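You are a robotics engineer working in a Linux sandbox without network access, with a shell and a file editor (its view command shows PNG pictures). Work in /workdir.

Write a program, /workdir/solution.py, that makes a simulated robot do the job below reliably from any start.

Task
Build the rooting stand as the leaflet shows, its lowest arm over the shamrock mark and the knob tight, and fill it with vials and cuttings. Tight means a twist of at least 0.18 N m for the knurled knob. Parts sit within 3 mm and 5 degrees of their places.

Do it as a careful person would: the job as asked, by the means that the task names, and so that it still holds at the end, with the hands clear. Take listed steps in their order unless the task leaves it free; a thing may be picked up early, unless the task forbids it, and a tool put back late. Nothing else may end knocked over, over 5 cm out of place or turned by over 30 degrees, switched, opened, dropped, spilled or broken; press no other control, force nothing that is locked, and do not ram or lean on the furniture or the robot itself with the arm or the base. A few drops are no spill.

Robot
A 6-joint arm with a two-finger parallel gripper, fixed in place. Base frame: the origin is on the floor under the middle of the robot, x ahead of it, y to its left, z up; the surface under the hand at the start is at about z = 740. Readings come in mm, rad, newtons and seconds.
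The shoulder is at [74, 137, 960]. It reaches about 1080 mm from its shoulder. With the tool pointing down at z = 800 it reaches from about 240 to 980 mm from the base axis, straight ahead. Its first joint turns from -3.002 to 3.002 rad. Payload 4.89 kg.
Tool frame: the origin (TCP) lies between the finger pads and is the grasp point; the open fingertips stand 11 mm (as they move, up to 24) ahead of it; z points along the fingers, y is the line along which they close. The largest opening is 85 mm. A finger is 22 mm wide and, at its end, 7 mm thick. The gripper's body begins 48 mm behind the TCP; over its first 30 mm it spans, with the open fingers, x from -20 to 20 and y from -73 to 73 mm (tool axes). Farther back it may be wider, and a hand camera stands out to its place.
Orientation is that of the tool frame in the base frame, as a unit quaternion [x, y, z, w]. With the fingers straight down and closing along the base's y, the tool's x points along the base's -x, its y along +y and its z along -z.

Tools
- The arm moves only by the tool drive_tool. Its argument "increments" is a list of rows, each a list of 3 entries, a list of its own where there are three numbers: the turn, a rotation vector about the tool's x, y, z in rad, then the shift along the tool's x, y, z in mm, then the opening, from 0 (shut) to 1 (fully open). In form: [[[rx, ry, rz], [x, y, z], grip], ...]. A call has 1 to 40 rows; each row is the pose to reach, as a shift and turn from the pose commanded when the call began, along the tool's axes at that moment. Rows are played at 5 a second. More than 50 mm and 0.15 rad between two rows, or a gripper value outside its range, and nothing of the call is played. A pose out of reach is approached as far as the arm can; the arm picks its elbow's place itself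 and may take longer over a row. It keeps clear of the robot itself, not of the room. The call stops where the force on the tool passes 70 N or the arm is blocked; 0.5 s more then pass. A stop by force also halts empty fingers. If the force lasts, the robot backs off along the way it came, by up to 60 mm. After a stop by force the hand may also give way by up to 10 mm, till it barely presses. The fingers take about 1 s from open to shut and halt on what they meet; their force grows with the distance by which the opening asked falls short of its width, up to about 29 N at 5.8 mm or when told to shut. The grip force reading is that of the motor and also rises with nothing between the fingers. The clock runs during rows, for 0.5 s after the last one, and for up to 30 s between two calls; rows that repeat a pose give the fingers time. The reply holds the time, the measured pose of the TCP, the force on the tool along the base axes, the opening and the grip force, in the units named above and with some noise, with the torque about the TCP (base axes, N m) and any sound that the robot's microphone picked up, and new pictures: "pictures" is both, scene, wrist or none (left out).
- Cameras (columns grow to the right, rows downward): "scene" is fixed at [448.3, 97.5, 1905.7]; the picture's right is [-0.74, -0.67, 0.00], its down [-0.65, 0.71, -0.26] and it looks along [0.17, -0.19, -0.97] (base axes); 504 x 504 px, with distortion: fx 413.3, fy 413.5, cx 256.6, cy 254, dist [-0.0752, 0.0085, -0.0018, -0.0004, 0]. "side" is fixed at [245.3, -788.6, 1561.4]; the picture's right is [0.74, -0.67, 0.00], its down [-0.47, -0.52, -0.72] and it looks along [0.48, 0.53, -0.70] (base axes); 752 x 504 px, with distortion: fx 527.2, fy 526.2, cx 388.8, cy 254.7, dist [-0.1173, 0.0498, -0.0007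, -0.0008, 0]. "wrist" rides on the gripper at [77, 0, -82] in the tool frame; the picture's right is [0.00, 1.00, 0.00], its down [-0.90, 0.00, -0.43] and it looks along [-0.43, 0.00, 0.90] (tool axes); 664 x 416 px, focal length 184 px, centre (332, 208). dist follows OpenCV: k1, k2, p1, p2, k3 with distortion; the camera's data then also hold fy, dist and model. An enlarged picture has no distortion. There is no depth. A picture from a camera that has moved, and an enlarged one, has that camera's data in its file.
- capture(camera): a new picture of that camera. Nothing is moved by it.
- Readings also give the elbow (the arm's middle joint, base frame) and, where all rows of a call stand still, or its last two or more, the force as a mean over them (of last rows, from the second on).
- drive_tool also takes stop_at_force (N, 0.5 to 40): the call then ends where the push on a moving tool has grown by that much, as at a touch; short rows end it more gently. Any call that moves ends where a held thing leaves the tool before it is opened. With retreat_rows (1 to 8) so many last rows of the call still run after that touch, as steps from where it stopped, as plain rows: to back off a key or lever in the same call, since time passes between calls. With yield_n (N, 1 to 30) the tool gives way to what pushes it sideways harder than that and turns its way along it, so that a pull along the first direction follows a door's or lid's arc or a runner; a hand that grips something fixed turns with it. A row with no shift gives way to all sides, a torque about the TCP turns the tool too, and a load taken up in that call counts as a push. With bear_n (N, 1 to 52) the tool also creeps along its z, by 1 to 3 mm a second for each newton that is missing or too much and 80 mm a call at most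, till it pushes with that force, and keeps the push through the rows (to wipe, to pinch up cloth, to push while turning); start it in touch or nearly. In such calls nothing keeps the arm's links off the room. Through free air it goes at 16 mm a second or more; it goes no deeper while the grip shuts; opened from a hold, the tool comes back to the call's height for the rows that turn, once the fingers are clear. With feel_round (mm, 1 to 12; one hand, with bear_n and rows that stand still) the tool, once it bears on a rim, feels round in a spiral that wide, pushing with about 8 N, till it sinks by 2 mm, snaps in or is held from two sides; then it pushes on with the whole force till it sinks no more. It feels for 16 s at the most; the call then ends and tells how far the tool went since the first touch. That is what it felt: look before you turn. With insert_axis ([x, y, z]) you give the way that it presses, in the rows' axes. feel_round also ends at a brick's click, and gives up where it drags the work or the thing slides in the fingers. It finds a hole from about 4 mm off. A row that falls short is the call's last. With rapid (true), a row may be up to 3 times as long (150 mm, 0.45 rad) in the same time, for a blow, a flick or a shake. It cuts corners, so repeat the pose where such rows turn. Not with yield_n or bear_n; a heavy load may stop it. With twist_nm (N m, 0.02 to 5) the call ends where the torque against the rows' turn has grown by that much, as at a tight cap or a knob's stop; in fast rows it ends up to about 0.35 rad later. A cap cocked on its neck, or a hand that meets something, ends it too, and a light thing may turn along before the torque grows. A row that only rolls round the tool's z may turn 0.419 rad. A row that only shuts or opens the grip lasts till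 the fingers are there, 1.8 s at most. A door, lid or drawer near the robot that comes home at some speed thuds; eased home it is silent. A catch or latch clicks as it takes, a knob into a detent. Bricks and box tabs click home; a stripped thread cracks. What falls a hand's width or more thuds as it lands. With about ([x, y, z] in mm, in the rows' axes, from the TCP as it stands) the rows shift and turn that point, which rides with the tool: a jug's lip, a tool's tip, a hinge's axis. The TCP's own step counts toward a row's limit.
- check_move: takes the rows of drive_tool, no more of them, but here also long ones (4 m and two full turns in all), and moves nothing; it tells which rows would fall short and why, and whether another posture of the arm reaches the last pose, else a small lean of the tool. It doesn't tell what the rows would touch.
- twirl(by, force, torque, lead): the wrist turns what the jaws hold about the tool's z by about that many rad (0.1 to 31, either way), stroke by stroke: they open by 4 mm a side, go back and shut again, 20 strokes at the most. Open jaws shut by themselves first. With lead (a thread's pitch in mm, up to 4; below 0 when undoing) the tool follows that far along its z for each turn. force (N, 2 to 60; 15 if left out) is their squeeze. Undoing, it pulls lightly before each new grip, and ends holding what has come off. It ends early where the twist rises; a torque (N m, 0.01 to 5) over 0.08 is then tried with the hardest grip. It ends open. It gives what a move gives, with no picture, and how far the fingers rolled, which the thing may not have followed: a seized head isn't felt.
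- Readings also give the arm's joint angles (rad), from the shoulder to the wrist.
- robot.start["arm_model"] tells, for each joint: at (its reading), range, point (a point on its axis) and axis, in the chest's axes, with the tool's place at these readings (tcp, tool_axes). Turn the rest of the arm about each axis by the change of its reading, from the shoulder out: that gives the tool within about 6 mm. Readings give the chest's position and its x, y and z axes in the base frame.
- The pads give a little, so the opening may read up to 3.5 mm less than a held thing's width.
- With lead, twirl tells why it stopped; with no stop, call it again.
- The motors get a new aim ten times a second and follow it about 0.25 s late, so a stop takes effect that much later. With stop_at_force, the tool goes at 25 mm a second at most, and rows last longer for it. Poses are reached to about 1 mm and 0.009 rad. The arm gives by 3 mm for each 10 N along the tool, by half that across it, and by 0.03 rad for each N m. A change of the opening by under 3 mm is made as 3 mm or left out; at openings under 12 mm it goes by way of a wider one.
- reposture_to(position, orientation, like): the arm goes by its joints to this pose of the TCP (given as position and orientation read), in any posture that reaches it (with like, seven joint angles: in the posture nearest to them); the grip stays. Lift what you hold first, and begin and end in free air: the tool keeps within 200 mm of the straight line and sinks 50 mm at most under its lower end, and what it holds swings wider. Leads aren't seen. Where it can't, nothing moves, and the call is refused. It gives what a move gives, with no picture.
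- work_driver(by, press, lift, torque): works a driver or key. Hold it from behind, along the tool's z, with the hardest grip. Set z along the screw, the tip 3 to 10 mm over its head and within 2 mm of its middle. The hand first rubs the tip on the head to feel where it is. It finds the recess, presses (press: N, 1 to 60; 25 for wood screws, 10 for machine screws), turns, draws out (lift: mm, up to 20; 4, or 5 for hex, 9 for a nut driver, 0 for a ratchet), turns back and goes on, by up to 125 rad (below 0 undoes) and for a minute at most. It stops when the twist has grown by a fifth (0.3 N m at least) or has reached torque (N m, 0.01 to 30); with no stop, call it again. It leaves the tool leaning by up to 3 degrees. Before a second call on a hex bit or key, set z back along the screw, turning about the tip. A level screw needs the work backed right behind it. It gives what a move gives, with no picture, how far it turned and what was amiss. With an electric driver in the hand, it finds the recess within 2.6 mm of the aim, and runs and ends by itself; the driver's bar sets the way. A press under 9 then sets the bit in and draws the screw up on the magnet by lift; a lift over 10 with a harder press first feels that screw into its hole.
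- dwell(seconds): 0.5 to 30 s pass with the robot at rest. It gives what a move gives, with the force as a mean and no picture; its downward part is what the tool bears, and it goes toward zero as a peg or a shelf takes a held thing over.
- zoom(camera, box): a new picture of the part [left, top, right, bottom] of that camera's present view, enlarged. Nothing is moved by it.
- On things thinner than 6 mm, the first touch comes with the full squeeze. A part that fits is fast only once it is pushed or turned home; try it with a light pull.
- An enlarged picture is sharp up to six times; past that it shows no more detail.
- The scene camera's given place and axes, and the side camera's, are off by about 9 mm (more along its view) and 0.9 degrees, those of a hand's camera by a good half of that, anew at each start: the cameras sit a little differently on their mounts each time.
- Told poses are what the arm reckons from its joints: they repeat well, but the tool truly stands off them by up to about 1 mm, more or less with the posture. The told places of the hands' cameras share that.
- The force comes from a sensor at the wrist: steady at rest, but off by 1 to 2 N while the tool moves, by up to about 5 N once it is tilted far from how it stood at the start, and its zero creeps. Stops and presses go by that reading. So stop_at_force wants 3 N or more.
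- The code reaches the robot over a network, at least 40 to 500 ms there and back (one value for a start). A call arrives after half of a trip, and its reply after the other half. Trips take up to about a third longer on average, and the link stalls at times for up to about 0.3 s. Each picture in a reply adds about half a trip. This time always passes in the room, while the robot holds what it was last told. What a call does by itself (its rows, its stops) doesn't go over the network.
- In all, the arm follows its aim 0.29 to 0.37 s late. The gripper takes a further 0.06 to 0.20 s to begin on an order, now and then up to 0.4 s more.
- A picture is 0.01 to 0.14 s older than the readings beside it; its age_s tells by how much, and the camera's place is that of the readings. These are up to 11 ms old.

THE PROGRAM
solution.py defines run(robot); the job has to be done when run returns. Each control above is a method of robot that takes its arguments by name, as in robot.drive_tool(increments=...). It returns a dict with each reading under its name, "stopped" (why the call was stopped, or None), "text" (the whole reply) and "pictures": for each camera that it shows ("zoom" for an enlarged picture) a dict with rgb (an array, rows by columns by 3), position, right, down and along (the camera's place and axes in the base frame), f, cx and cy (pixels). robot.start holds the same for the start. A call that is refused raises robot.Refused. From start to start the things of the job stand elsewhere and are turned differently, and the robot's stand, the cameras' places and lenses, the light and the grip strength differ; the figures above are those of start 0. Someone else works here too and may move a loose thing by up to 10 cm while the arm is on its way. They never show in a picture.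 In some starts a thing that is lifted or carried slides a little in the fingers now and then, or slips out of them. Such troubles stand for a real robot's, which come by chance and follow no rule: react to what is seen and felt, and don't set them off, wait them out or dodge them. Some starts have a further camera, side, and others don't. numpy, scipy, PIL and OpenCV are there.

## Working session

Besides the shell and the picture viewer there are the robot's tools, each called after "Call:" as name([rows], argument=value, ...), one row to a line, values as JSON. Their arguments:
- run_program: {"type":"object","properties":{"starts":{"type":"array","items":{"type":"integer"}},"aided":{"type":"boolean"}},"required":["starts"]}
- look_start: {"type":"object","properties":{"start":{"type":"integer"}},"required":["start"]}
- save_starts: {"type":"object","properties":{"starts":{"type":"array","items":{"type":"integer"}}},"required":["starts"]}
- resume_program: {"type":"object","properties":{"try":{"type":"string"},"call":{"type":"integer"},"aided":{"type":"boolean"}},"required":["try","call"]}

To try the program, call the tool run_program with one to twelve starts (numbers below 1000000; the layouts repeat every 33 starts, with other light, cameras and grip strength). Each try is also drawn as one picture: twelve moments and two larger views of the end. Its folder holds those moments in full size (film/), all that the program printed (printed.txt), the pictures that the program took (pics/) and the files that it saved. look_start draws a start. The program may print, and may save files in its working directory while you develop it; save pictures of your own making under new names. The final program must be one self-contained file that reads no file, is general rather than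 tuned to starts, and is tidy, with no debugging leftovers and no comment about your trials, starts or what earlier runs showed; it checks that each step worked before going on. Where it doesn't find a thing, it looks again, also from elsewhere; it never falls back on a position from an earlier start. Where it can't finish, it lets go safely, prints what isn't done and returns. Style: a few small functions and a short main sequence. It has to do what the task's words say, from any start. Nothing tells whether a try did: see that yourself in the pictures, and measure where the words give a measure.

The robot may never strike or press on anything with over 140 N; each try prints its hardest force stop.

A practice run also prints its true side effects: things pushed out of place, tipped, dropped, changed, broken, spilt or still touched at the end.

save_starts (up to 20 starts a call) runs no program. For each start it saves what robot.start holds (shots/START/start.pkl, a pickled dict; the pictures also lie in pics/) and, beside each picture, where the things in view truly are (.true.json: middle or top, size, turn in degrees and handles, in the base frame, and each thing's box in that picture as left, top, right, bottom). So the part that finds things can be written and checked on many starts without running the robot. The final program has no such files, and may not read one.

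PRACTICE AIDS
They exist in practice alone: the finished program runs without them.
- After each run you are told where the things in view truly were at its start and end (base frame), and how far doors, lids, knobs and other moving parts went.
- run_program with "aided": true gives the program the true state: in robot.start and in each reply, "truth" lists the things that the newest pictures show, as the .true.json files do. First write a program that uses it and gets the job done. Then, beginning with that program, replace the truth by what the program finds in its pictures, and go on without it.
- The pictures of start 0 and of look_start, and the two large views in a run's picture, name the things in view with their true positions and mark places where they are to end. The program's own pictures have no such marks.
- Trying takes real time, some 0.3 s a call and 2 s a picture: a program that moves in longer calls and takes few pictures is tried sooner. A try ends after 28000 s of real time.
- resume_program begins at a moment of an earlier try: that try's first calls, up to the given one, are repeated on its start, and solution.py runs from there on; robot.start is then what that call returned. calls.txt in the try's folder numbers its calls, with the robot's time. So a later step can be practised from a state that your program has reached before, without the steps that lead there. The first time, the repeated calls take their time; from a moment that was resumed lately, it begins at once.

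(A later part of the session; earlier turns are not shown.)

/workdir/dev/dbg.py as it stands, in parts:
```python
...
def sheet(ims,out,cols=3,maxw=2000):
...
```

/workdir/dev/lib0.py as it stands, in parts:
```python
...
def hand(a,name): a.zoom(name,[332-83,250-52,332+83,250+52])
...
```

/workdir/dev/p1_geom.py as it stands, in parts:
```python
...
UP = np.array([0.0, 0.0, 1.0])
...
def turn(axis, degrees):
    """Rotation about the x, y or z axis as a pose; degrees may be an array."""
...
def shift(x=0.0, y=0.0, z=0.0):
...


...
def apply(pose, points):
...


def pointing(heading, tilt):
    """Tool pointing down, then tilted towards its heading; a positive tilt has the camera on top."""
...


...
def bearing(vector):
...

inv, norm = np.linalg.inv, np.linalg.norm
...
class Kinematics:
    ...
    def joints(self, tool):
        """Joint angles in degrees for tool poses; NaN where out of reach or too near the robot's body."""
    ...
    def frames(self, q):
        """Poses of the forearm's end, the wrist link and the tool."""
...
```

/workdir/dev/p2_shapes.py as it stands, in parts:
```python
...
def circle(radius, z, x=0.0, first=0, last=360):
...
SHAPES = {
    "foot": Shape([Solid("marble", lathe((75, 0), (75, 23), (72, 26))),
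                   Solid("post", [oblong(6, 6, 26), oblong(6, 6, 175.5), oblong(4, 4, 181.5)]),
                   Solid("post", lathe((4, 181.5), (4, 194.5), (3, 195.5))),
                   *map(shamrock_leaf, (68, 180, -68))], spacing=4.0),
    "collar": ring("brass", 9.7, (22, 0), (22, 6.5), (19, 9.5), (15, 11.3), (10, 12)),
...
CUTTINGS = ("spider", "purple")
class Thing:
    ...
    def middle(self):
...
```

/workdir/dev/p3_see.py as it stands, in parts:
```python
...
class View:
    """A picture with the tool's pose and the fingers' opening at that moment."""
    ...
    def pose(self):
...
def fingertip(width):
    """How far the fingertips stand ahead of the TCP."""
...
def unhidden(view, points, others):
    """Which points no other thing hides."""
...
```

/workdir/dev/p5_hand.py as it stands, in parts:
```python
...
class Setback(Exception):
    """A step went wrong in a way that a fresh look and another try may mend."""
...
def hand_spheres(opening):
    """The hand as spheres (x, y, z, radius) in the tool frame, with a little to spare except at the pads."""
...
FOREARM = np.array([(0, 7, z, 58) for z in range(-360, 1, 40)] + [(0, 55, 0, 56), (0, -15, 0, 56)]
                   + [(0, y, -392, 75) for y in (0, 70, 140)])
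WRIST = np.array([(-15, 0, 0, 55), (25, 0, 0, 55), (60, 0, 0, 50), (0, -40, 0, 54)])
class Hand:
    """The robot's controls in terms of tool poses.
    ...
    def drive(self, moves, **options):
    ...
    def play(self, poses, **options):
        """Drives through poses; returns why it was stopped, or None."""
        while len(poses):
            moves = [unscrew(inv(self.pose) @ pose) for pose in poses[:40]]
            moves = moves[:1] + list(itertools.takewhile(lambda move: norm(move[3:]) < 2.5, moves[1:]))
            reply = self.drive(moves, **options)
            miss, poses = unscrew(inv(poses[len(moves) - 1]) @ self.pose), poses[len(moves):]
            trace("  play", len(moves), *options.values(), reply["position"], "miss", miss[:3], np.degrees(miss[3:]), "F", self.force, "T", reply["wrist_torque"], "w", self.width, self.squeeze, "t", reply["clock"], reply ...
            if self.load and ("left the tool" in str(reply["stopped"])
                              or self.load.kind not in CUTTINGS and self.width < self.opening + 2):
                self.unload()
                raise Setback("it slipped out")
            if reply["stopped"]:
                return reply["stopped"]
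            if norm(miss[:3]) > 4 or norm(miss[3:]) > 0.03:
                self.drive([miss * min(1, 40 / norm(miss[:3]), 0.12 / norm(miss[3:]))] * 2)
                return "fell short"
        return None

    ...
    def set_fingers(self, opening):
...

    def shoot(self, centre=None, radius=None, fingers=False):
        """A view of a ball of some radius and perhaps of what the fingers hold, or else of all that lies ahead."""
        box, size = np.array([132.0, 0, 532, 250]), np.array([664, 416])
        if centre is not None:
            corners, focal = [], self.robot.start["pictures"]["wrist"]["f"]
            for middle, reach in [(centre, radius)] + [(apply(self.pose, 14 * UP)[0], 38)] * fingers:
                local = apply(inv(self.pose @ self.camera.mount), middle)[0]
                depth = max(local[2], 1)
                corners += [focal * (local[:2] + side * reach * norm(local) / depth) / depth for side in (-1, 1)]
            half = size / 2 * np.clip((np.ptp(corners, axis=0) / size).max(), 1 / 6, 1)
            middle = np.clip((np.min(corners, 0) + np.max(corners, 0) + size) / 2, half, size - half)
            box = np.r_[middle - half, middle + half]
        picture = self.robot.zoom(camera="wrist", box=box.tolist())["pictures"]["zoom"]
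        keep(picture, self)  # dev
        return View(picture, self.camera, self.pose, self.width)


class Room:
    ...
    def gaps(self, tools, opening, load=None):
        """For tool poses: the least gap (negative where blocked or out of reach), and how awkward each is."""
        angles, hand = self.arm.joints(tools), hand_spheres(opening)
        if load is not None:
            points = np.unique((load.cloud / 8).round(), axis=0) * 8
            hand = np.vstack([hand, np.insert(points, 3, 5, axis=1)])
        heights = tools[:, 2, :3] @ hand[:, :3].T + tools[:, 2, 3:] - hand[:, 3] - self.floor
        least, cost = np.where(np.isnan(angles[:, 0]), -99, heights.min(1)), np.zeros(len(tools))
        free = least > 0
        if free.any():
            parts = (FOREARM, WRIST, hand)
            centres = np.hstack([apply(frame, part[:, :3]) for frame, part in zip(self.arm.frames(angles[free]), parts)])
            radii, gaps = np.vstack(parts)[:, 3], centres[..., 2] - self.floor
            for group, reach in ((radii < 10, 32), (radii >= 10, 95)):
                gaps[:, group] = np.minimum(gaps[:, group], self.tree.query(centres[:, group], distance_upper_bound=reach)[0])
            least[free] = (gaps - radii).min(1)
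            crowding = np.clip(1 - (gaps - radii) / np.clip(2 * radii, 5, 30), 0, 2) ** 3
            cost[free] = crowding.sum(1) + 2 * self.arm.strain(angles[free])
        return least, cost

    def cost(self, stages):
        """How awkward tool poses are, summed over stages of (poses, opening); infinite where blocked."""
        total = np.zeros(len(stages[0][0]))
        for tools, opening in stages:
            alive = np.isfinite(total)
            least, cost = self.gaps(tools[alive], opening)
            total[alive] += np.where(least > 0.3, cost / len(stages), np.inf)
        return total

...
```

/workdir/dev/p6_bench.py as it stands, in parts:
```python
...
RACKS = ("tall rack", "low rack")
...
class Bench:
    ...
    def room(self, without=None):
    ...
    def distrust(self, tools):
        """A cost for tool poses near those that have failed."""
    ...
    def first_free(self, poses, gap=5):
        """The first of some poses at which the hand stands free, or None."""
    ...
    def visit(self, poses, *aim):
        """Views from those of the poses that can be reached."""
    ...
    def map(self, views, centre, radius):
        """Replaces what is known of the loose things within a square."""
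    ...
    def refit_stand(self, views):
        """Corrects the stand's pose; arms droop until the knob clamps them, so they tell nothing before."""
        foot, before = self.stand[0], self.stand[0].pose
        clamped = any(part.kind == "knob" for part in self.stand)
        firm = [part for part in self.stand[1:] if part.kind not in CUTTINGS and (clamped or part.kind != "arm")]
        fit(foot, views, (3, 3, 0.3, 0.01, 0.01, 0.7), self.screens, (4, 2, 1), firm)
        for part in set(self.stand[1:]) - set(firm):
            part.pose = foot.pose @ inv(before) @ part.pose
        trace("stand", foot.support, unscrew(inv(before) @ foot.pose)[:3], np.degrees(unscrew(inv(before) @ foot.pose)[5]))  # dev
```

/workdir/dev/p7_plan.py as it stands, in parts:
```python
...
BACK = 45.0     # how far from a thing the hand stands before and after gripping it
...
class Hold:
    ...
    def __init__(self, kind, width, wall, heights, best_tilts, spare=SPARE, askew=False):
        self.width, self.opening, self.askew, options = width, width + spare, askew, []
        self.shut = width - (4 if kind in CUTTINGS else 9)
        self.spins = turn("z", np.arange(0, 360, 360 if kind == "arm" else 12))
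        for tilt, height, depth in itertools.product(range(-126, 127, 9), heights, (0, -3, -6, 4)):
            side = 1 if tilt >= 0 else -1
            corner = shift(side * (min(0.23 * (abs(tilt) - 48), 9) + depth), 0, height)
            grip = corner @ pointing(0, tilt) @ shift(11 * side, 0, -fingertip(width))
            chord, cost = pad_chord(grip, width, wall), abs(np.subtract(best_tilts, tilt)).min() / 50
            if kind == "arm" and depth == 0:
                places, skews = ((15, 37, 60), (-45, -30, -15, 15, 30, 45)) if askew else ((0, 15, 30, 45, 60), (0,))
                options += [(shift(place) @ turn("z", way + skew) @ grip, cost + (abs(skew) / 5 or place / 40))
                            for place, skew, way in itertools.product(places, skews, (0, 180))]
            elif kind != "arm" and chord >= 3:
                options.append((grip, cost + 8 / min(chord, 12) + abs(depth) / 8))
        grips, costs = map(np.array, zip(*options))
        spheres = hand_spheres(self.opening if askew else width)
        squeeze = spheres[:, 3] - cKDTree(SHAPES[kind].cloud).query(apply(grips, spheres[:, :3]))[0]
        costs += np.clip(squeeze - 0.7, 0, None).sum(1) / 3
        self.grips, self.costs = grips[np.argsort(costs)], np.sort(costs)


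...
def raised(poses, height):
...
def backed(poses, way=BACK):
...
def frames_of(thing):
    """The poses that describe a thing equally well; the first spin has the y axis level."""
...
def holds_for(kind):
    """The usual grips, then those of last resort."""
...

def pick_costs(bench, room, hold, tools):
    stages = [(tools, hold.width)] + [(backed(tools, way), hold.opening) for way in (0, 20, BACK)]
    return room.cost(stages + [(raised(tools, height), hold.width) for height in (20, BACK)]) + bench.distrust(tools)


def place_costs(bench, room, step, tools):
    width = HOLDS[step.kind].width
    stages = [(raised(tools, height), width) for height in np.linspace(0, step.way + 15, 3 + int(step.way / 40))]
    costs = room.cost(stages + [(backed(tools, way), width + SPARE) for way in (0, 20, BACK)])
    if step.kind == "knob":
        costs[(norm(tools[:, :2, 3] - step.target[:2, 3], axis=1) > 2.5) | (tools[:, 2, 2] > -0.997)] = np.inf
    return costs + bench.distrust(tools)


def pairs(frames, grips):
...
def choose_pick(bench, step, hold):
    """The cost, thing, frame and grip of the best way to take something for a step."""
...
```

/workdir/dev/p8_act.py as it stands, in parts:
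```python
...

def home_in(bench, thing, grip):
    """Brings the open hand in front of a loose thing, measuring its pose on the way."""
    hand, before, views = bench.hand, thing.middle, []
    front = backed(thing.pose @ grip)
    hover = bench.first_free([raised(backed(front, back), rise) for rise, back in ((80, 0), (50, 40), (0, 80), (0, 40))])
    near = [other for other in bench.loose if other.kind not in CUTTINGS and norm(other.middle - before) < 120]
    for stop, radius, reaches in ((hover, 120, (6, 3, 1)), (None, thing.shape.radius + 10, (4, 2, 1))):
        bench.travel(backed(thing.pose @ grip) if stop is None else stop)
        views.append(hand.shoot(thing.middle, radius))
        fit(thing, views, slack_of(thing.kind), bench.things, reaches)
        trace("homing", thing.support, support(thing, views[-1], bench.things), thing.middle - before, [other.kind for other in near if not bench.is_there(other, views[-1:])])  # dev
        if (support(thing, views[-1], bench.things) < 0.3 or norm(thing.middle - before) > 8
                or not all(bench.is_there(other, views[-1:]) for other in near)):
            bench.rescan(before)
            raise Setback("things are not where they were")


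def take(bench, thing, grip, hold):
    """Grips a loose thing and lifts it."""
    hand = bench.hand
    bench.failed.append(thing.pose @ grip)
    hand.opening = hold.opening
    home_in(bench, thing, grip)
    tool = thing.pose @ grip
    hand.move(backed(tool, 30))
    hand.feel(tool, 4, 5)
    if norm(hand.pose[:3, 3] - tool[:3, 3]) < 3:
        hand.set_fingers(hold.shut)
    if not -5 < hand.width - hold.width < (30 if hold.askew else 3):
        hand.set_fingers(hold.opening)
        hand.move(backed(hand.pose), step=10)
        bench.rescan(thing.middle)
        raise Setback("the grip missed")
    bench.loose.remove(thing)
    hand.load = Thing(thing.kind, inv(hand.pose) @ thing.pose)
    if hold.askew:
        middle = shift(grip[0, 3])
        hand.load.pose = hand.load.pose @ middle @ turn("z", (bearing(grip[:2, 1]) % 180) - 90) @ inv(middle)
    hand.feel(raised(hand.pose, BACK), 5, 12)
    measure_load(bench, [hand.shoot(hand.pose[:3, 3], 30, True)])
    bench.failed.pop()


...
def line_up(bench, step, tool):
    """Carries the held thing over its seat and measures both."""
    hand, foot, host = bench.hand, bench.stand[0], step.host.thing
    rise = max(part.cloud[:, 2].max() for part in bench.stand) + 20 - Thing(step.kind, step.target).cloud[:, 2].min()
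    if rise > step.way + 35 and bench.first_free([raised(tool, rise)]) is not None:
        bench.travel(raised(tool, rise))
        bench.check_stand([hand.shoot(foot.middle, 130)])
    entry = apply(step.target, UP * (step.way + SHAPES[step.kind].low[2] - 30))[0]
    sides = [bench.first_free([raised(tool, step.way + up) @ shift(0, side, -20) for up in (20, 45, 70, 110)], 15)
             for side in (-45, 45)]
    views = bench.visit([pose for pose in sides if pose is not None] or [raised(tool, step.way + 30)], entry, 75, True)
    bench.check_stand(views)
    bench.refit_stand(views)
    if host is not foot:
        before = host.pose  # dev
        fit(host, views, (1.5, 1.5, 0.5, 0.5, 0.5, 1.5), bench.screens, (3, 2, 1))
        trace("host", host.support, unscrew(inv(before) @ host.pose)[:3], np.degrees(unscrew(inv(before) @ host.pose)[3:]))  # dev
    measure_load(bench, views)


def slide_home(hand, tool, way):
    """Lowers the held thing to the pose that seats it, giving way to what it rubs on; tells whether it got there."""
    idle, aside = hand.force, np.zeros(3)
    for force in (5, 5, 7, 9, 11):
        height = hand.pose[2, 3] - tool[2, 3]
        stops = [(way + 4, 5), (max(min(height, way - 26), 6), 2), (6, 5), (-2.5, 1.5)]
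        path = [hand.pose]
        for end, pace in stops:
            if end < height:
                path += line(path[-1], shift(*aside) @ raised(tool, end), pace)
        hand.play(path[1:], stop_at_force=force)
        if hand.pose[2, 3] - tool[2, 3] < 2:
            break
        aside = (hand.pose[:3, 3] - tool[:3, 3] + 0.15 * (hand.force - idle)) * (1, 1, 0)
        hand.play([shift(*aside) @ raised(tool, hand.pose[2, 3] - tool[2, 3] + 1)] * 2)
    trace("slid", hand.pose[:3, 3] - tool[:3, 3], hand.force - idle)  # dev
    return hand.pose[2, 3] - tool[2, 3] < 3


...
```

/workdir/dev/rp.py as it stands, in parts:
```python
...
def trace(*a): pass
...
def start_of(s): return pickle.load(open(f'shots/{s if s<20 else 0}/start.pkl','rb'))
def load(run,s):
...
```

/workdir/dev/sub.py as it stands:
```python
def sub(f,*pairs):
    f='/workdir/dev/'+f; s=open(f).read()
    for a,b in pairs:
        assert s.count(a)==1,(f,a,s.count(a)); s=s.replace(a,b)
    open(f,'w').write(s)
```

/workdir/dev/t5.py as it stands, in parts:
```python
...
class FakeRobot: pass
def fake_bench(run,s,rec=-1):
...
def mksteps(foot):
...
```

```bash
cd /workdir && python3 - <<'E'
exec(open('dev/sub.py').read())
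sub('p5_hand.py',
('''            reply = self.drive(moves, **options)
''','''            idle, reply = self.force, self.drive(moves, **options)
'''),
('''                self.drive([miss * min(1, 40 / norm(miss[:3]), 0.12 / norm(miss[3:]))] * 2)
''','''                trace("SHORT", reply["text"].split("chest axes")[-1][50:].replace("\\n", " | "))  # dev
                if norm(self.force - idle) > 8:
                    self.drive([miss * min(1, 0.3 * norm(self.force - idle) / norm(miss[:3]), 0.1 / norm(miss[3:]))] * 2)
'''),
('''    def shoot(self,''','''    def sees(self, tool, points):
        """The share of some points that the camera would see from a tool pose, past the gripper and its load."""
        view = View(self.robot.start["pictures"]["wrist"], self.camera, tool, self.width)
        return unhidden(view, points, [Thing(thing.kind, tool @ self.load.pose) for thing in self.held]).mean()

    def shoot(self,'''))
sub('p6_bench.py',("self.screens, (4, 2, 1), firm)","self.screens, (6, 3, 2, 1), firm)"))
sub('p7_plan.py',("self.shut = width - (4 if kind in CUTTINGS else 9)","self.shut = width - (4.5 if kind in CUTTINGS else 9)"))
sub('p8_act.py',
('''def home_in(bench, thing, grip):''','''def home_in(bench, thing, grip, hold):'''),
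('''    hover = bench.first_free([raised(backed(front, back), rise) for rise, back in ((80, 0), (50, 40), (0, 80), (0, 40))])
''','''    hover = bench.first_free([raised(front @ shift(0, side, -back), rise)
                              for rise, back in ((80, 0), (50, 40), (0, 80), (0, 40)) for side in (50, -50, 0)], 20)
'''),
('''            raise Setback("things are not where they were")
''','''            raise Setback("things are not where they were")
        if np.isinf(pick_costs(bench, bench.room(without=thing), hold, thing.pose @ grip[None], -0.7)):
            raise Setback("the grip is not free after all")
'''),
("    home_in(bench, thing, grip)\n","    home_in(bench, thing, grip, hold)\n"),
('''        hand.set_fingers(hold.shut)
''','''        if thing.kind in CUTTINGS:
            hand.set_fingers(hold.width + 3)
        hand.set_fingers(hold.shut)
'''),
("    if not -5 < hand.width","    if not -5.5 < hand.width"),
('''    entry = apply(step.target, UP * (step.way + SHAPES[step.kind].low[2] - 30))[0]
    sides = [bench.first_free([raised(tool, step.way + up) @ shift(0, side, -20) for up in (20, 45, 70, 110)], 15)
             for side in (-45, 45)]
    views = bench.visit([pose for pose in sides if pose is not None] or [raised(tool, step.way + 30)], entry, 75, True)
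''','''    entry, sides = apply(step.target, circle(12, step.way + SHAPES[step.kind].low[2])), []
    for side in (-45, 45):
        options = [(raised(tool, step.way + up) @ shift(0, side, -back), abs(up - 20) + back)
                   for up in (-10, 20, 45, 70, 110) for back in (20, 60, 100)]
        options.sort(key=lambda option: option[1] - 200 * hand.sees(option[0], entry))
        sides.append(bench.first_free([pose for pose, _ in options], 15))
    sides = [pose for pose in sides if pose is not None] or [raised(tool, step.way + 30)]
    views = bench.visit(sides, entry.mean(0) - 30 * UP, 75, True)
'''),
('''    idle, aside = hand.force, np.zeros(3)
    for force in (5, 5, 7, 9, 11):
''','''    idle, aside, delicate = hand.force, np.zeros(3), hand.load.kind in CUTTINGS
    for force in (3.5, 3.5) if delicate else (5, 5, 7, 9, 11):
'''),
("(6, 5), (-2.5, 1.5)]","(6, 5), (1.7 if delicate else -2.5, 1.2)]"),
('''        if hand.pose[2, 3] - tool[2, 3] < 2:
            break
''','''        if hand.pose[2, 3] - tool[2, 3] < (4 if delicate else 2):
            return True
'''),
('''    trace("slid", hand.pose[:3, 3] - tool[:3, 3], hand.force - idle)  # dev
    return hand.pose[2, 3] - tool[2, 3] < 3
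''','''    return hand.pose[2, 3] - tool[2, 3] < 4
'''),
('''        hand.play(path[1:], stop_at_force=force)
''','''        hand.play(path[1:], stop_at_force=force)
        trace("slid", hand.pose[:3, 3] - tool[:3, 3], hand.force - idle)  # dev
'''))
sub('p7_plan.py',('''def pick_costs(bench, room, hold, tools):
    stages = [(tools, hold.width)] + [(backed(tools, way), hold.opening) for way in (0, 20, BACK)]
    return room.cost(stages + [(raised(tools, height), hold.width) for height in (20, BACK)]) + bench.distrust(tools)
''','''def pick_costs(bench, room, hold, tools, gap=0.3):
    stages = [(tools, hold.width)] + [(backed(tools, way), hold.opening) for way in (0, 20, BACK)]
    return room.cost(stages + [(raised(tools, height), hold.width) for height in (20, BACK)], gap) + bench.distrust(tools)
'''),("for way in (0, 20, BACK)])\n","for way in (0, 20, BACK)], 0.3)\n"))
sub('p5_hand.py',("    def cost(self, stages):","    def cost(self, stages, gap):"),("infinite where blocked.","infinite where the gap is too small."),("np.where(least > 0.3,","np.where(least > gap,"),
("        free = least > 0\n","        free = least > -2\n"))
E
cat > dev/t11.py <<'E'
exec(open('dev/t5.py').read())
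for a in sys.argv[1:]:
    run,s=map(int,a.split(':')); b=fake_bench(run,s); out=[]; t0=time.time()
    for step in mksteps(b.stand[0]):
        log=[]; trace=lambda *a: log.append(a)
        for n,hold in enumerate(holds_for(step.kind)):
            c,t,fr,gr=choose_pick(b,step,hold)
            if t is not None: break
        if t is None: out.append(step.kind+':none'); step.thing=Thing(step.kind,step.target); continue
        l=log[-1]
        (c>5 or n) and out.append('%s%d hold%d %.1f/%.1f t%d skew%d r%d'%(step.kind,len(b.stand),n,c,l[8],l[10],bearing(gr[:2,1])%180-90,norm(t.middle[:2]-(60,0))))
        b.loose.remove(t); step.thing=Thing(step.kind,step.target); b.stand.append(step.thing)
    print(s,'%ds'%(time.time()-t0),' | '.join(out),flush=True)
E
(python3 dev/t11.py 11:4 11:9 11:19 11:5 & python3 dev/t11.py 9:12 11:3 11:13 11:14 10:0; wait); ls runs | grep "start17\|start15\|start10\|start1$"
```

```text
4 9s arm:none
12 15s spider16 hold0 13.4/inf t117 skew0 r846 | spider:none
9 10s arm9 hold2 6.7/0.0 t27 skew-29 r972 | purple19 hold0 13.4/inf t108 skew0 r998
3 12s spider18 hold0 13.6/inf t117 skew0 r944 | purple19 hold0 15.0/inf t-99 skew0 r708
19 10s collar1 hold0 5.3/0.6 t-45 skew0 r776 | arm9 hold2 10.0/0.3 t36 skew45 r1010
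13 10s purple19 hold0 13.9/inf t117 skew0 r948
5 8s collar1 hold0 15.3/inf t27 skew0 r788
14 10s spider18 hold0 13.3/inf t-99 skew0 r977
0 11s spider18 hold0 13.2/inf t-90 skew0 r898 | purple19 hold0 13.3/inf t-99 skew0 r975
008_start1
008_start15
010_start10
010_start17
011_start1
```

```bash
cd /workdir && python3 dev/t5.py 11:4 9:12 | tail -2; python3 dev/t7.py 11:4:arm:1000 9:12:spider:800 9:12:spider:900; python3 - <<'E'
exec(open('dev/t5.py').read().split("if len(sys.argv)")[0])
b=fake_bench(9,12)
for t in b.loose:
    if t.kind in CUTTINGS+RACKS: print(t.kind,t.pose[:3,3].round(),t.pose[:3,2].round(2),round(norm(t.middle[:2]-(60,0))))
E
```

```text
{'collar': 68, 'washer': 86, 'spacer': 116, 'sleeve': 232, 'knob': 116, 'arm': 290, 'vial': 110, 'spider': 116, 'purple': 116}
11:4:arm:1000 [345. 966. 746.] [-0.  0.  1.] []
9:12:spider:800 [906. -30. 754.] [-0.02  0.99  0.14] [('leaflet', 39)]
9:12:spider:900 [906. -30. 754.] [-0.02  0.99  0.14] [('leaflet', 39)]
low rack [654.  -9. 740.] [-0. -0.  1.] 595
tall rack [ 655. -114.  740.] [ 0. -0.  1.] 606
spider [906. -47. 752.] [-0.02  0.99  0.14] 846
purple [ 583. -191.  754.] [-0.99 -0.03  0.13] 541
purple [711.  95. 755.] [ 0.93 -0.24  0.29] 673
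spider [747. 105. 754.] [ 0.99 -0.12  0.06] 712Traceback (most recent call last):
  File "/workdir/dev/t5.py", line 20, in <module>
    c,t,fr,gr=choose_pick(b,step)
              ~~~~~~~~~~~^^^^^^^^
TypeError: choose_pick() missing 1 required positional argument: 'hold'
```

View /workdir/pics/a.png

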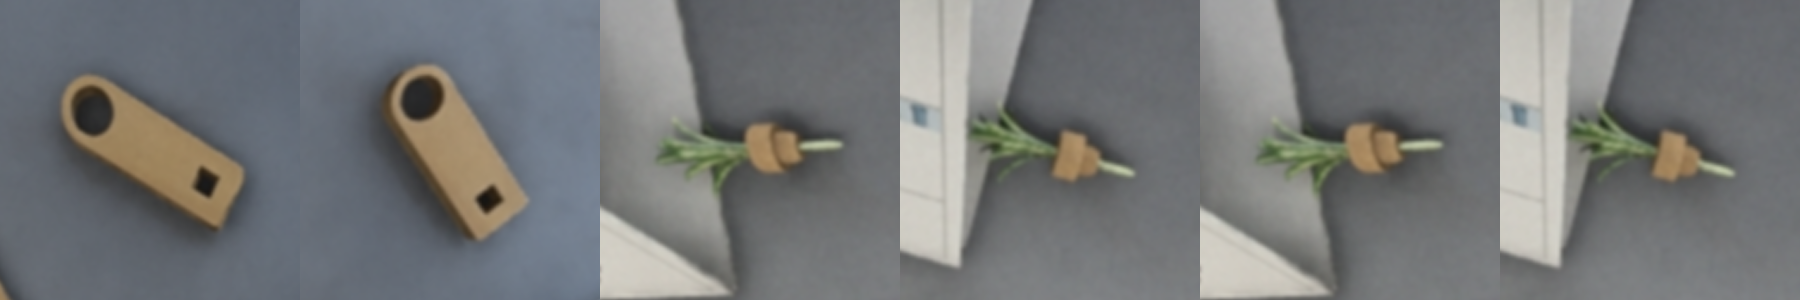

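```bash
cd /workdir && python3 - <<'E'
exec(open('dev/t5.py').read().split("if len(sys.argv)")[0])
b=fake_bench(11,4); K=b.hand.arm
for t in b.loose:
    if t.kind=='arm': print(t.middle.round(), round(norm(t.middle[:2]-(60,0))), round((bearing(t.pose[:3,0])-bearing(t.middle-(60,0,0))+180)%360-180))
r=np.arange(850,1120,2.)
for roll in (0,8):
  print('roll',roll)
  for h in range(-90,91,15):
    best=[]
    for tilt in (18,27,36,45,54,63,-27,-45,-63):
      for sg in (1,-1):
        P=shift(60+r,0,741.5)@turn('z',h+180*(tilt<0))@turn('x',sg*roll)@pointing(0,tilt)@shift(11*np.sign(tilt),0,-fingertip(36))
        ok=~np.isnan(K.joints(P)[:,0])&~np.isnan(K.joints(raised(P,45))[:,0])&~np.isnan(K.joints(backed(P,45))[:,0])
        best.append((r[ok].max() if ok.any() else 0,tilt))
    print(h,max(best),end=' | ')
  print()
# radii of everything over the layouts
import collections
E
```

```text
[ 93. 592. 746.] 593 7
[114. 834. 746.] 836 -146
[227. 890. 746.] 905 -142
[345. 966. 746.] 1007 74
roll 0
-90 (np.float64(912.0), 18) | -75 (np.float64(946.0), 45) | -60 (np.float64(984.0), 54) | -45 (np.float64(1018.0), 54) | -30 (np.float64(1048.0), 54) | -15 (np.float64(1068.0), -63) | 0 (np.float64(1078.0), -63) | 15 (np.float64(1072.0), 63) | 30 (np.float64(1056.0), 54) | 45 (np.float64(1032.0), 54) | 60 (np.float64(1000.0), 63) | 75 (np.float64(950.0), 54) | 90 (np.float64(910.0), 18) | 
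roll 8
-90 (np.float64(948.0), 18) | -75 (np.float64(972.0), 36) | -60 (np.float64(1004.0), 45) | -45 (np.float64(1032.0), 54) | -30 (np.float64(1058.0), 54) | -15 (np.float64(1074.0), 54) | 0 (np.float64(1078.0), -63) | 15 (np.float64(1076.0), 63) | 30 (np.float64(1066.0), 54) | 45 (np.float64(1044.0), 54) | 60 (np.float64(1016.0), 54) | 75 (np.float64(976.0), 45) | 90 (np.float64(950.0), 18) | 
```

```bash
cd /workdir && python3 - <<'E'
exec(open('dev/t5.py').read().split("if len(sys.argv)")[0])
b=fake_bench(11,4); K=b.hand.arm
t=max([t for t in b.loose if t.kind=='arm'],key=lambda t:t.middle[1]); hold=list(holds_for('arm'))[-1]
T=pairs(frames_of(t),hold.grips); q=K.joints(T); ok=~np.isnan(q[:,0]); print(len(T),ok.sum())
room=b.room(without=t)
for nm,P,o in (('at',T,hold.width),('open',T,hold.opening),('back',backed(T),hold.opening),('up',raised(T,45),hold.width)):
    g=room.gaps(P[ok],o)[0]; print(nm,np.sort(g)[::-1][:8].round(1))
print(q[ok][:6].round(), [(o.kind,o.middle.round()) for o in b.things if norm(o.middle-t.middle)<330]); print(b.boards[0].pose.round(2), bearing(t.middle-(60,0,0)))
E
```

```text
1044 72
at [ 0.3  0.3 -5.1 -5.1 -5.1 -5.1 -5.1 -5.1]
open [ 0.3  0.3 -5.1 -5.1 -5.1 -5.1 -5.1 -5.1]
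back [33.5 33.5 30.  30.  14.4 14.4 12.9 12.9]
up [27.8 27.8 26.5 26.5 26.2 26.2 14.  13. ]
[[ 58.  82.  28. 137.  53. 130.]
 [ 57.  80.  30. 137.  52. 128.]
 [ 55.  79.  32. 137.  51. 127.]
 [ 60.  84.  18. 123.  60. 128.]
 [ 57.  83.  31. 148.  45. 134.]
 [ 57.  80.  25. 125.  59. 125.]] [('spacer', array([467., 663., 748.])), ('spacer', array([266., 723., 748.])), ('arm', array([114., 834., 746.])), ('washer', array([192., 702., 745.])), ('sleeve', array([222., 766., 760.])), ('arm', array([227., 890., 746.])), ('arm', array([345., 966., 746.]))]
[[-7.0000e-01  7.1000e-01  1.0000e-02  5.5598e+02]
 [-7.1000e-01 -7.0000e-01  1.0000e-02  6.8939e+02]
 [ 1.0000e-02  0.0000e+00  1.0000e+00  7.4233e+02]
 [ 0.0000e+00  0.0000e+00  0.0000e+00  1.0000e+00]] 73.5844515160628
```

```bash
cd /workdir && python3 - <<'E'
exec(open('dev/t5.py').read().split("if len(sys.argv)")[0])
b=fake_bench(11,4); K=b.hand.arm; print(K.low,K.high)
t=max([t for t in b.loose if t.kind=='arm'],key=lambda t:t.middle[1]); hold=list(holds_for('arm'))[-1]
T=pairs(frames_of(t),hold.grips); q=K.joints(T); ok=~np.isnan(q[:,0]); room=b.room(without=t)
g=room.gaps(T,hold.width)[0]
for k in np.flatnonzero(ok)[np.argsort(-g[ok])][:14]:
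    G=hold.grips[k]; print(round(bearing([-G[2,2],G[2,0]])),round(bearing(G[:2,1])%180-90),G[:3,3].round(),g[k].round(1),q[k].round(), round((bearing(T[k,:3,2])-73.6+180)%360-180))
print(t.pose.round(2), b.level)
E
```

```text
[-104.          -90.99984018   14.          -62.00015434   14.
 -171.00021824] [120.         108.00007092 150.         269.00006543 143.
 171.00021824]
27 -45 [56.  4. 27.] 0.3 [ 63.  84.  15. 120.  73. 144.] 29
-27 -45 [56.  4. 27.] 0.3 [ 63.  84.  15. 120.  73. -36.] 29
63 -45 [ 6.  9. 22.] -5.1 [ 55.  82.  43. 178.  49. 153.] 29
63 -30 [ 4.  6. 22.] -5.1 [ 52.  85.  33. 158.  36. 136.] 44
63 -45 [28.  9. 22.] -5.1 [ 56.  83.  42. 178.  50. 155.] 29
63 -30 [26.  6. 22.] -5.1 [ 54.  86.  31. 159.  37. 138.] 44
63 -45 [51.  9. 22.] -5.1 [ 58.  84.  40. 178.  51. 156.] 29
63 -30 [49.  6. 22.] -5.1 [ 56.  88.  29. 159.  38. 140.] 44
27 -45 [33.  4. 27.] -5.6 [ 62.  81.  20. 122.  73. 142.] 29
-27 -45 [33.  4. 27.] -5.6 [ 62.  81.  20. 122.  73. -38.] 29
27 -45 [11.  4. 27.] -7.1 [ 60.  80.  24. 124.  72. 141.] 29
-27 -45 [11.  4. 27.] -7.1 [ 60.  80.  24. 124.  72. -39.] 29
-54 -45 [ 7.  8. 24.] -12.8 [ 56.  78.  45. 166.  54. -32.] 29
-54 -30 [ 6.  5. 24.] -12.8 [ 54.  81.  35. 147.  44. -50.] 44
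[[-8.4000e-01 -5.4000e-01 -0.0000e+00  3.7622e+02]
 [ 5.4000e-01 -8.4000e-01  0.0000e+00  9.4555e+02]
 [-0.0000e+00  0.0000e+00  1.0000e+00  7.4013e+02]
 [ 0.0000e+00  0.0000e+00  0.0000e+00  1.0000e+00]] 740.1608186478406
```

```bash
cd /workdir && python3 - <<'E'
exec(open('dev/t5.py').read().split("if len(sys.argv)")[0])
b=fake_bench(11,4); K=b.hand.arm
t=max([t for t in b.loose if t.kind=='arm'],key=lambda t:t.middle[1]); hold=list(holds_for('arm'))[-1]
T=pairs(frames_of(t),hold.grips); q=K.joints(T); ok=~np.isnan(q[:,0]); room=b.room(without=t); seen=set()
print(b.stand[0].middle)
for k in np.flatnonzero(ok):
    G=hold.grips[k]; tl=round(bearing([-G[2,2],G[2,0]])); sk=round(bearing(G[:2,1])%180-90)
    if tl<0 or tl>63: continue
    parts=(FOREARM,WRIST,hand_spheres(hold.width)); out=[]
    for nm,f,p in zip('FWH',K.frames(q[k]),parts):
        c=apply(f,p[:,:3]); d,i=room.tree.query(c); g=np.minimum(d,c[:,2]-b.level)-p[:,3]; j=g.argmin()
        out.append('%s %s %.0f @%s'%(nm,p[j].round(),g[j],room.tree.data[i[j]].round() if d[j]<c[j,2]-b.level else 'floor'))
    print(tl,sk,G[0,3].round(),' | '.join(out))
E
```

```text
[388.25003473 552.24232902 837.91020229]
45 -30 52.0 F [   0    7 -160   58] -48 @[390. 550. 935.] | W [60  0  0 50] 80 @[470. 868. 856.] | H [-8. 21. 20.  4.] 2 @floor
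45 -30 29.0 F [   0    7 -160   58] -34 @[390. 550. 935.] | W [60  0  0 50] 76 @[487. 851. 856.] | H [-8. 21. 20.  4.] 2 @floor
45 -30 7.0 F [   0    7 -160   58] -18 @[390. 550. 935.] | W [60  0  0 50] 73 @[498. 840. 856.] | H [ -47.    8. -103.   20.] -10 @[430. 861. 802.]
36 -30 54.0 F [   0    7 -160   58] -31 @[386. 555. 935.] | W [60  0  0 50] 87 @[463. 895. 881.] | H [-8. 21. 20.  4.] 2 @floor
54 -30 51.0 F [   0    7 -160   58] -41 @[390. 546. 914.] | W [-15   0   0  55] 47 @floor | H [-8. 21. 20.  4.] 2 @floor
36 -30 9.0 F [   0    7 -160   58] -19 @[390. 550. 935.] | W [60  0  0 50] 81 @[492. 867. 881.] | H [ -47.    8. -103.   20.] -1 @[437. 868. 817.]
36 -30 31.0 F [   0    7 -160   58] -28 @[388. 553. 936.] | W [60  0  0 50] 84 @[475. 884. 881.] | H [-8. 21. 20.  4.] 2 @floor
54 -30 28.0 F [   0    7 -160   58] -23 @[393. 549. 914.] | W [-15   0   0  55] 49 @floor | H [ -47.    8. -103.   20.] -3 @[424. 855. 787.]
54 -30 6.0 F [   0    7 -160   58] -7 @[396. 551. 917.] | W [  0 -40   0  54] 46 @[456. 669. 756.] | H [ -47.    8. -103.   20.] -17 @[430. 849. 787.]
63 -30 49.0 F [   0    7 -160   58] -28 @[393. 549. 874.] | W [-15   0   0  55] -1 @floor | H [-47.   8. -77.  20.] -5 @floor
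63 -30 4.0 F [  0 -15   0  56] -7 @[553. 596. 761.] | W [  0 -40   0  54] -2 @[455. 667. 756.] | H [   0.    0. -105.   42.] -22 @[430. 861. 802.]
63 -30 26.0 F [   0    7 -160   58] -11 @[397. 551. 882.] | W [  0 -40   0  54] -0 @[456. 669. 756.] | H [   0.    0. -130.   42.] -8 @[430. 861. 802.]
45 -45 53.0 F [   0    7 -120   58] -38 @[386. 556. 932.] | W [-15   0   0  55] 65 @[279. 723. 755.] | H [-8. 21. 20.  4.] 2 @floor
45 -45 30.0 F [   0    7 -120   58] -49 @[389. 557. 934.] | W [-15   0   0  55] 73 @[279. 720. 755.] | H [-8. 21. 20.  4.] 2 @floor
45 -45 8.0 F [   0    7 -120   58] -43 @[392. 552. 934.] | W [  0 -40   0  54] 72 @[390. 561. 882.] | H [-8. 21. 20.  4.] 2 @floor
54 -45 7.0 F [   0    7 -120   58] -34 @[397. 551. 902.] | W [  0 -40   0  54] 32 @[394. 624. 765.] | H [-8. 21. 20.  4.] 2 @floor
54 -45 52.0 F [   0    7 -120   58] -57 @[390. 561. 898.] | W [-15   0   0  55] 30 @floor | H [-8. 21. 20.  4.] 2 @floor
54 -45 29.0 F [   0    7 -120   58] -51 @[397. 551. 902.] | W [-15   0   0  55] 31 @floor | H [-8. 21. 20.  4.] 2 @floor
36 -45 10.0 F [   0    7 -120   58] -26 @[391. 555. 935.] | W [  0 -40   0  54] 96 @[390. 561. 914.] | H [-8. 21. 20.  4.] 2 @floor
36 -45 55.0 F [   0    7 -160   58] -13 @[384. 553. 934.] | W [-15   0   0  55] 95 @[235. 764. 779.] | H [-8. 21. 20.  4.] 2 @floor
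36 -45 32.0 F [   0    7 -120   58] -23 @[389. 557. 934.] | W [-15   0   0  55] 105 @[279. 723. 755.] | H [-8. 21. 20.  4.] 2 @floor
63 -45 51.0 F [   0    7 -120   58] -54 @[397. 551. 858.] | W [-15   0   0  55] -17 @floor | H [-47.   8. -77.  20.] -5 @floor
27 -45 11.0 F [   0    7 -160   58] -7 @[386. 555. 935.] | W [60  0  0 50] 104 @[466. 897. 886.] | H [-8. 21. 20.  4.] 2 @floor
27 -45 33.0 F [   0    7 -160   58] -6 @[386. 555. 935.] | W [60  0  0 50] 110 @[466. 897. 886.] | H [-8. 21. 20.  4.] 2 @floor
27 -45 56.0 F [   0    7 -160   58] 0 @[386. 555. 935.] | W [60  0  0 50] 118 @[466. 897. 886.] | H [-8. 21. 20.  4.] 2 @floor
63 -45 6.0 F [   0    7 -120   58] -22 @[397. 551. 862.] | W [-15   0   0  55] -15 @floor | H [-47.   8. -77.  20.] -5 @floor
63 -45 28.0 F [   0    7 -120   58] -40 @[397. 551. 858.] | W [-15   0   0  55] -16 @floor | H [-47.   8. -77.  20.] -5 @floor
```

View /workdir/runs/011_start4/film.png

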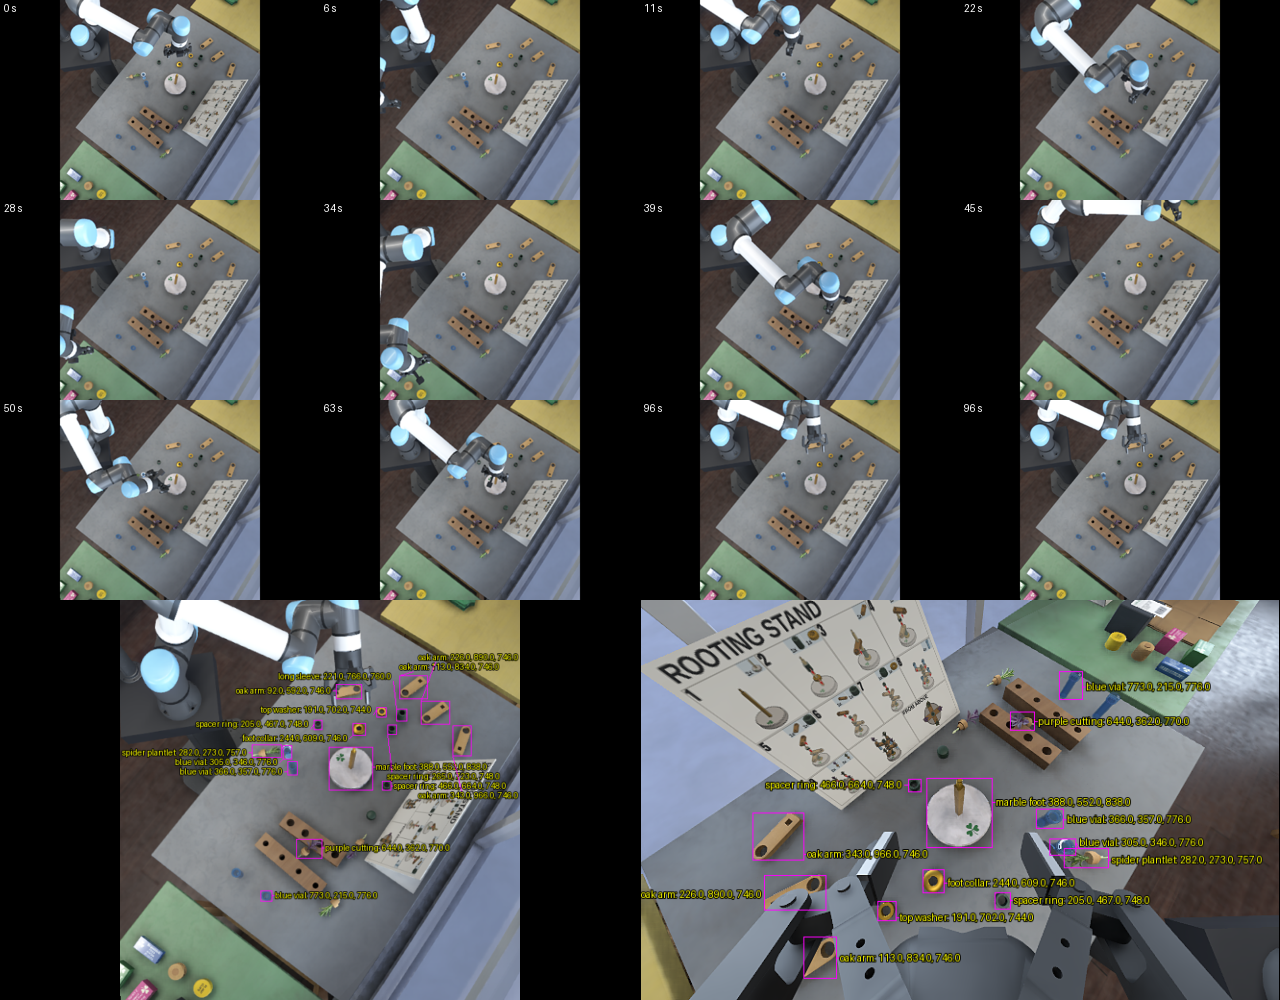

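```bash
cd /workdir && python3 - <<'E'
exec(open('dev/t5.py').read().split("if len(sys.argv)")[0])
ims=[]
for s,name in ((0,'side'),(0,'scene'),(4,'scene')):
    st=start_of(s); rb=FakeRobot(); rb.start=st; h=Hand(rb); K=h.arm; q=K.joints(h.pose); p=st['pictures'][name]
    im=cv2.resize(p['rgb'],None,fx=3,fy=3,interpolation=cv2.INTER_CUBIC); Rm=np.array([p['right'],p['down'],p['along']]); allp=[]
    Km=np.array([[p['f'],0,p['cx']],[0,p.get('fy',p['f']),p['cy']],[0,0,1.]]); D=np.array(p.get('dist',[0]*5),float)
    for f,part in zip(K.frames(q),(FOREARM,WRIST)):
        for c,r in zip(apply(f,part[:,:3]),part[:,3]):
            l=Rm@(c-p['position']); u=cv2.projectPoints(l[None],np.zeros(3),np.zeros(3),Km,D)[0][0,0]*3; allp.append(u)
            cv2.circle(im,tuple(u.astype(int).tolist()),int(3*p['f']*r/l[2]),(255,0,0),1)
    a=np.array(allp); lo=np.maximum(a.min(0)-130,0).astype(int); hi=(a.max(0)+130).astype(int); ims.append(im[lo[1]:hi[1],lo[0]:hi[0]])
sheet(ims,'pics/a.png',3)
E
```

```text
(no output)
```

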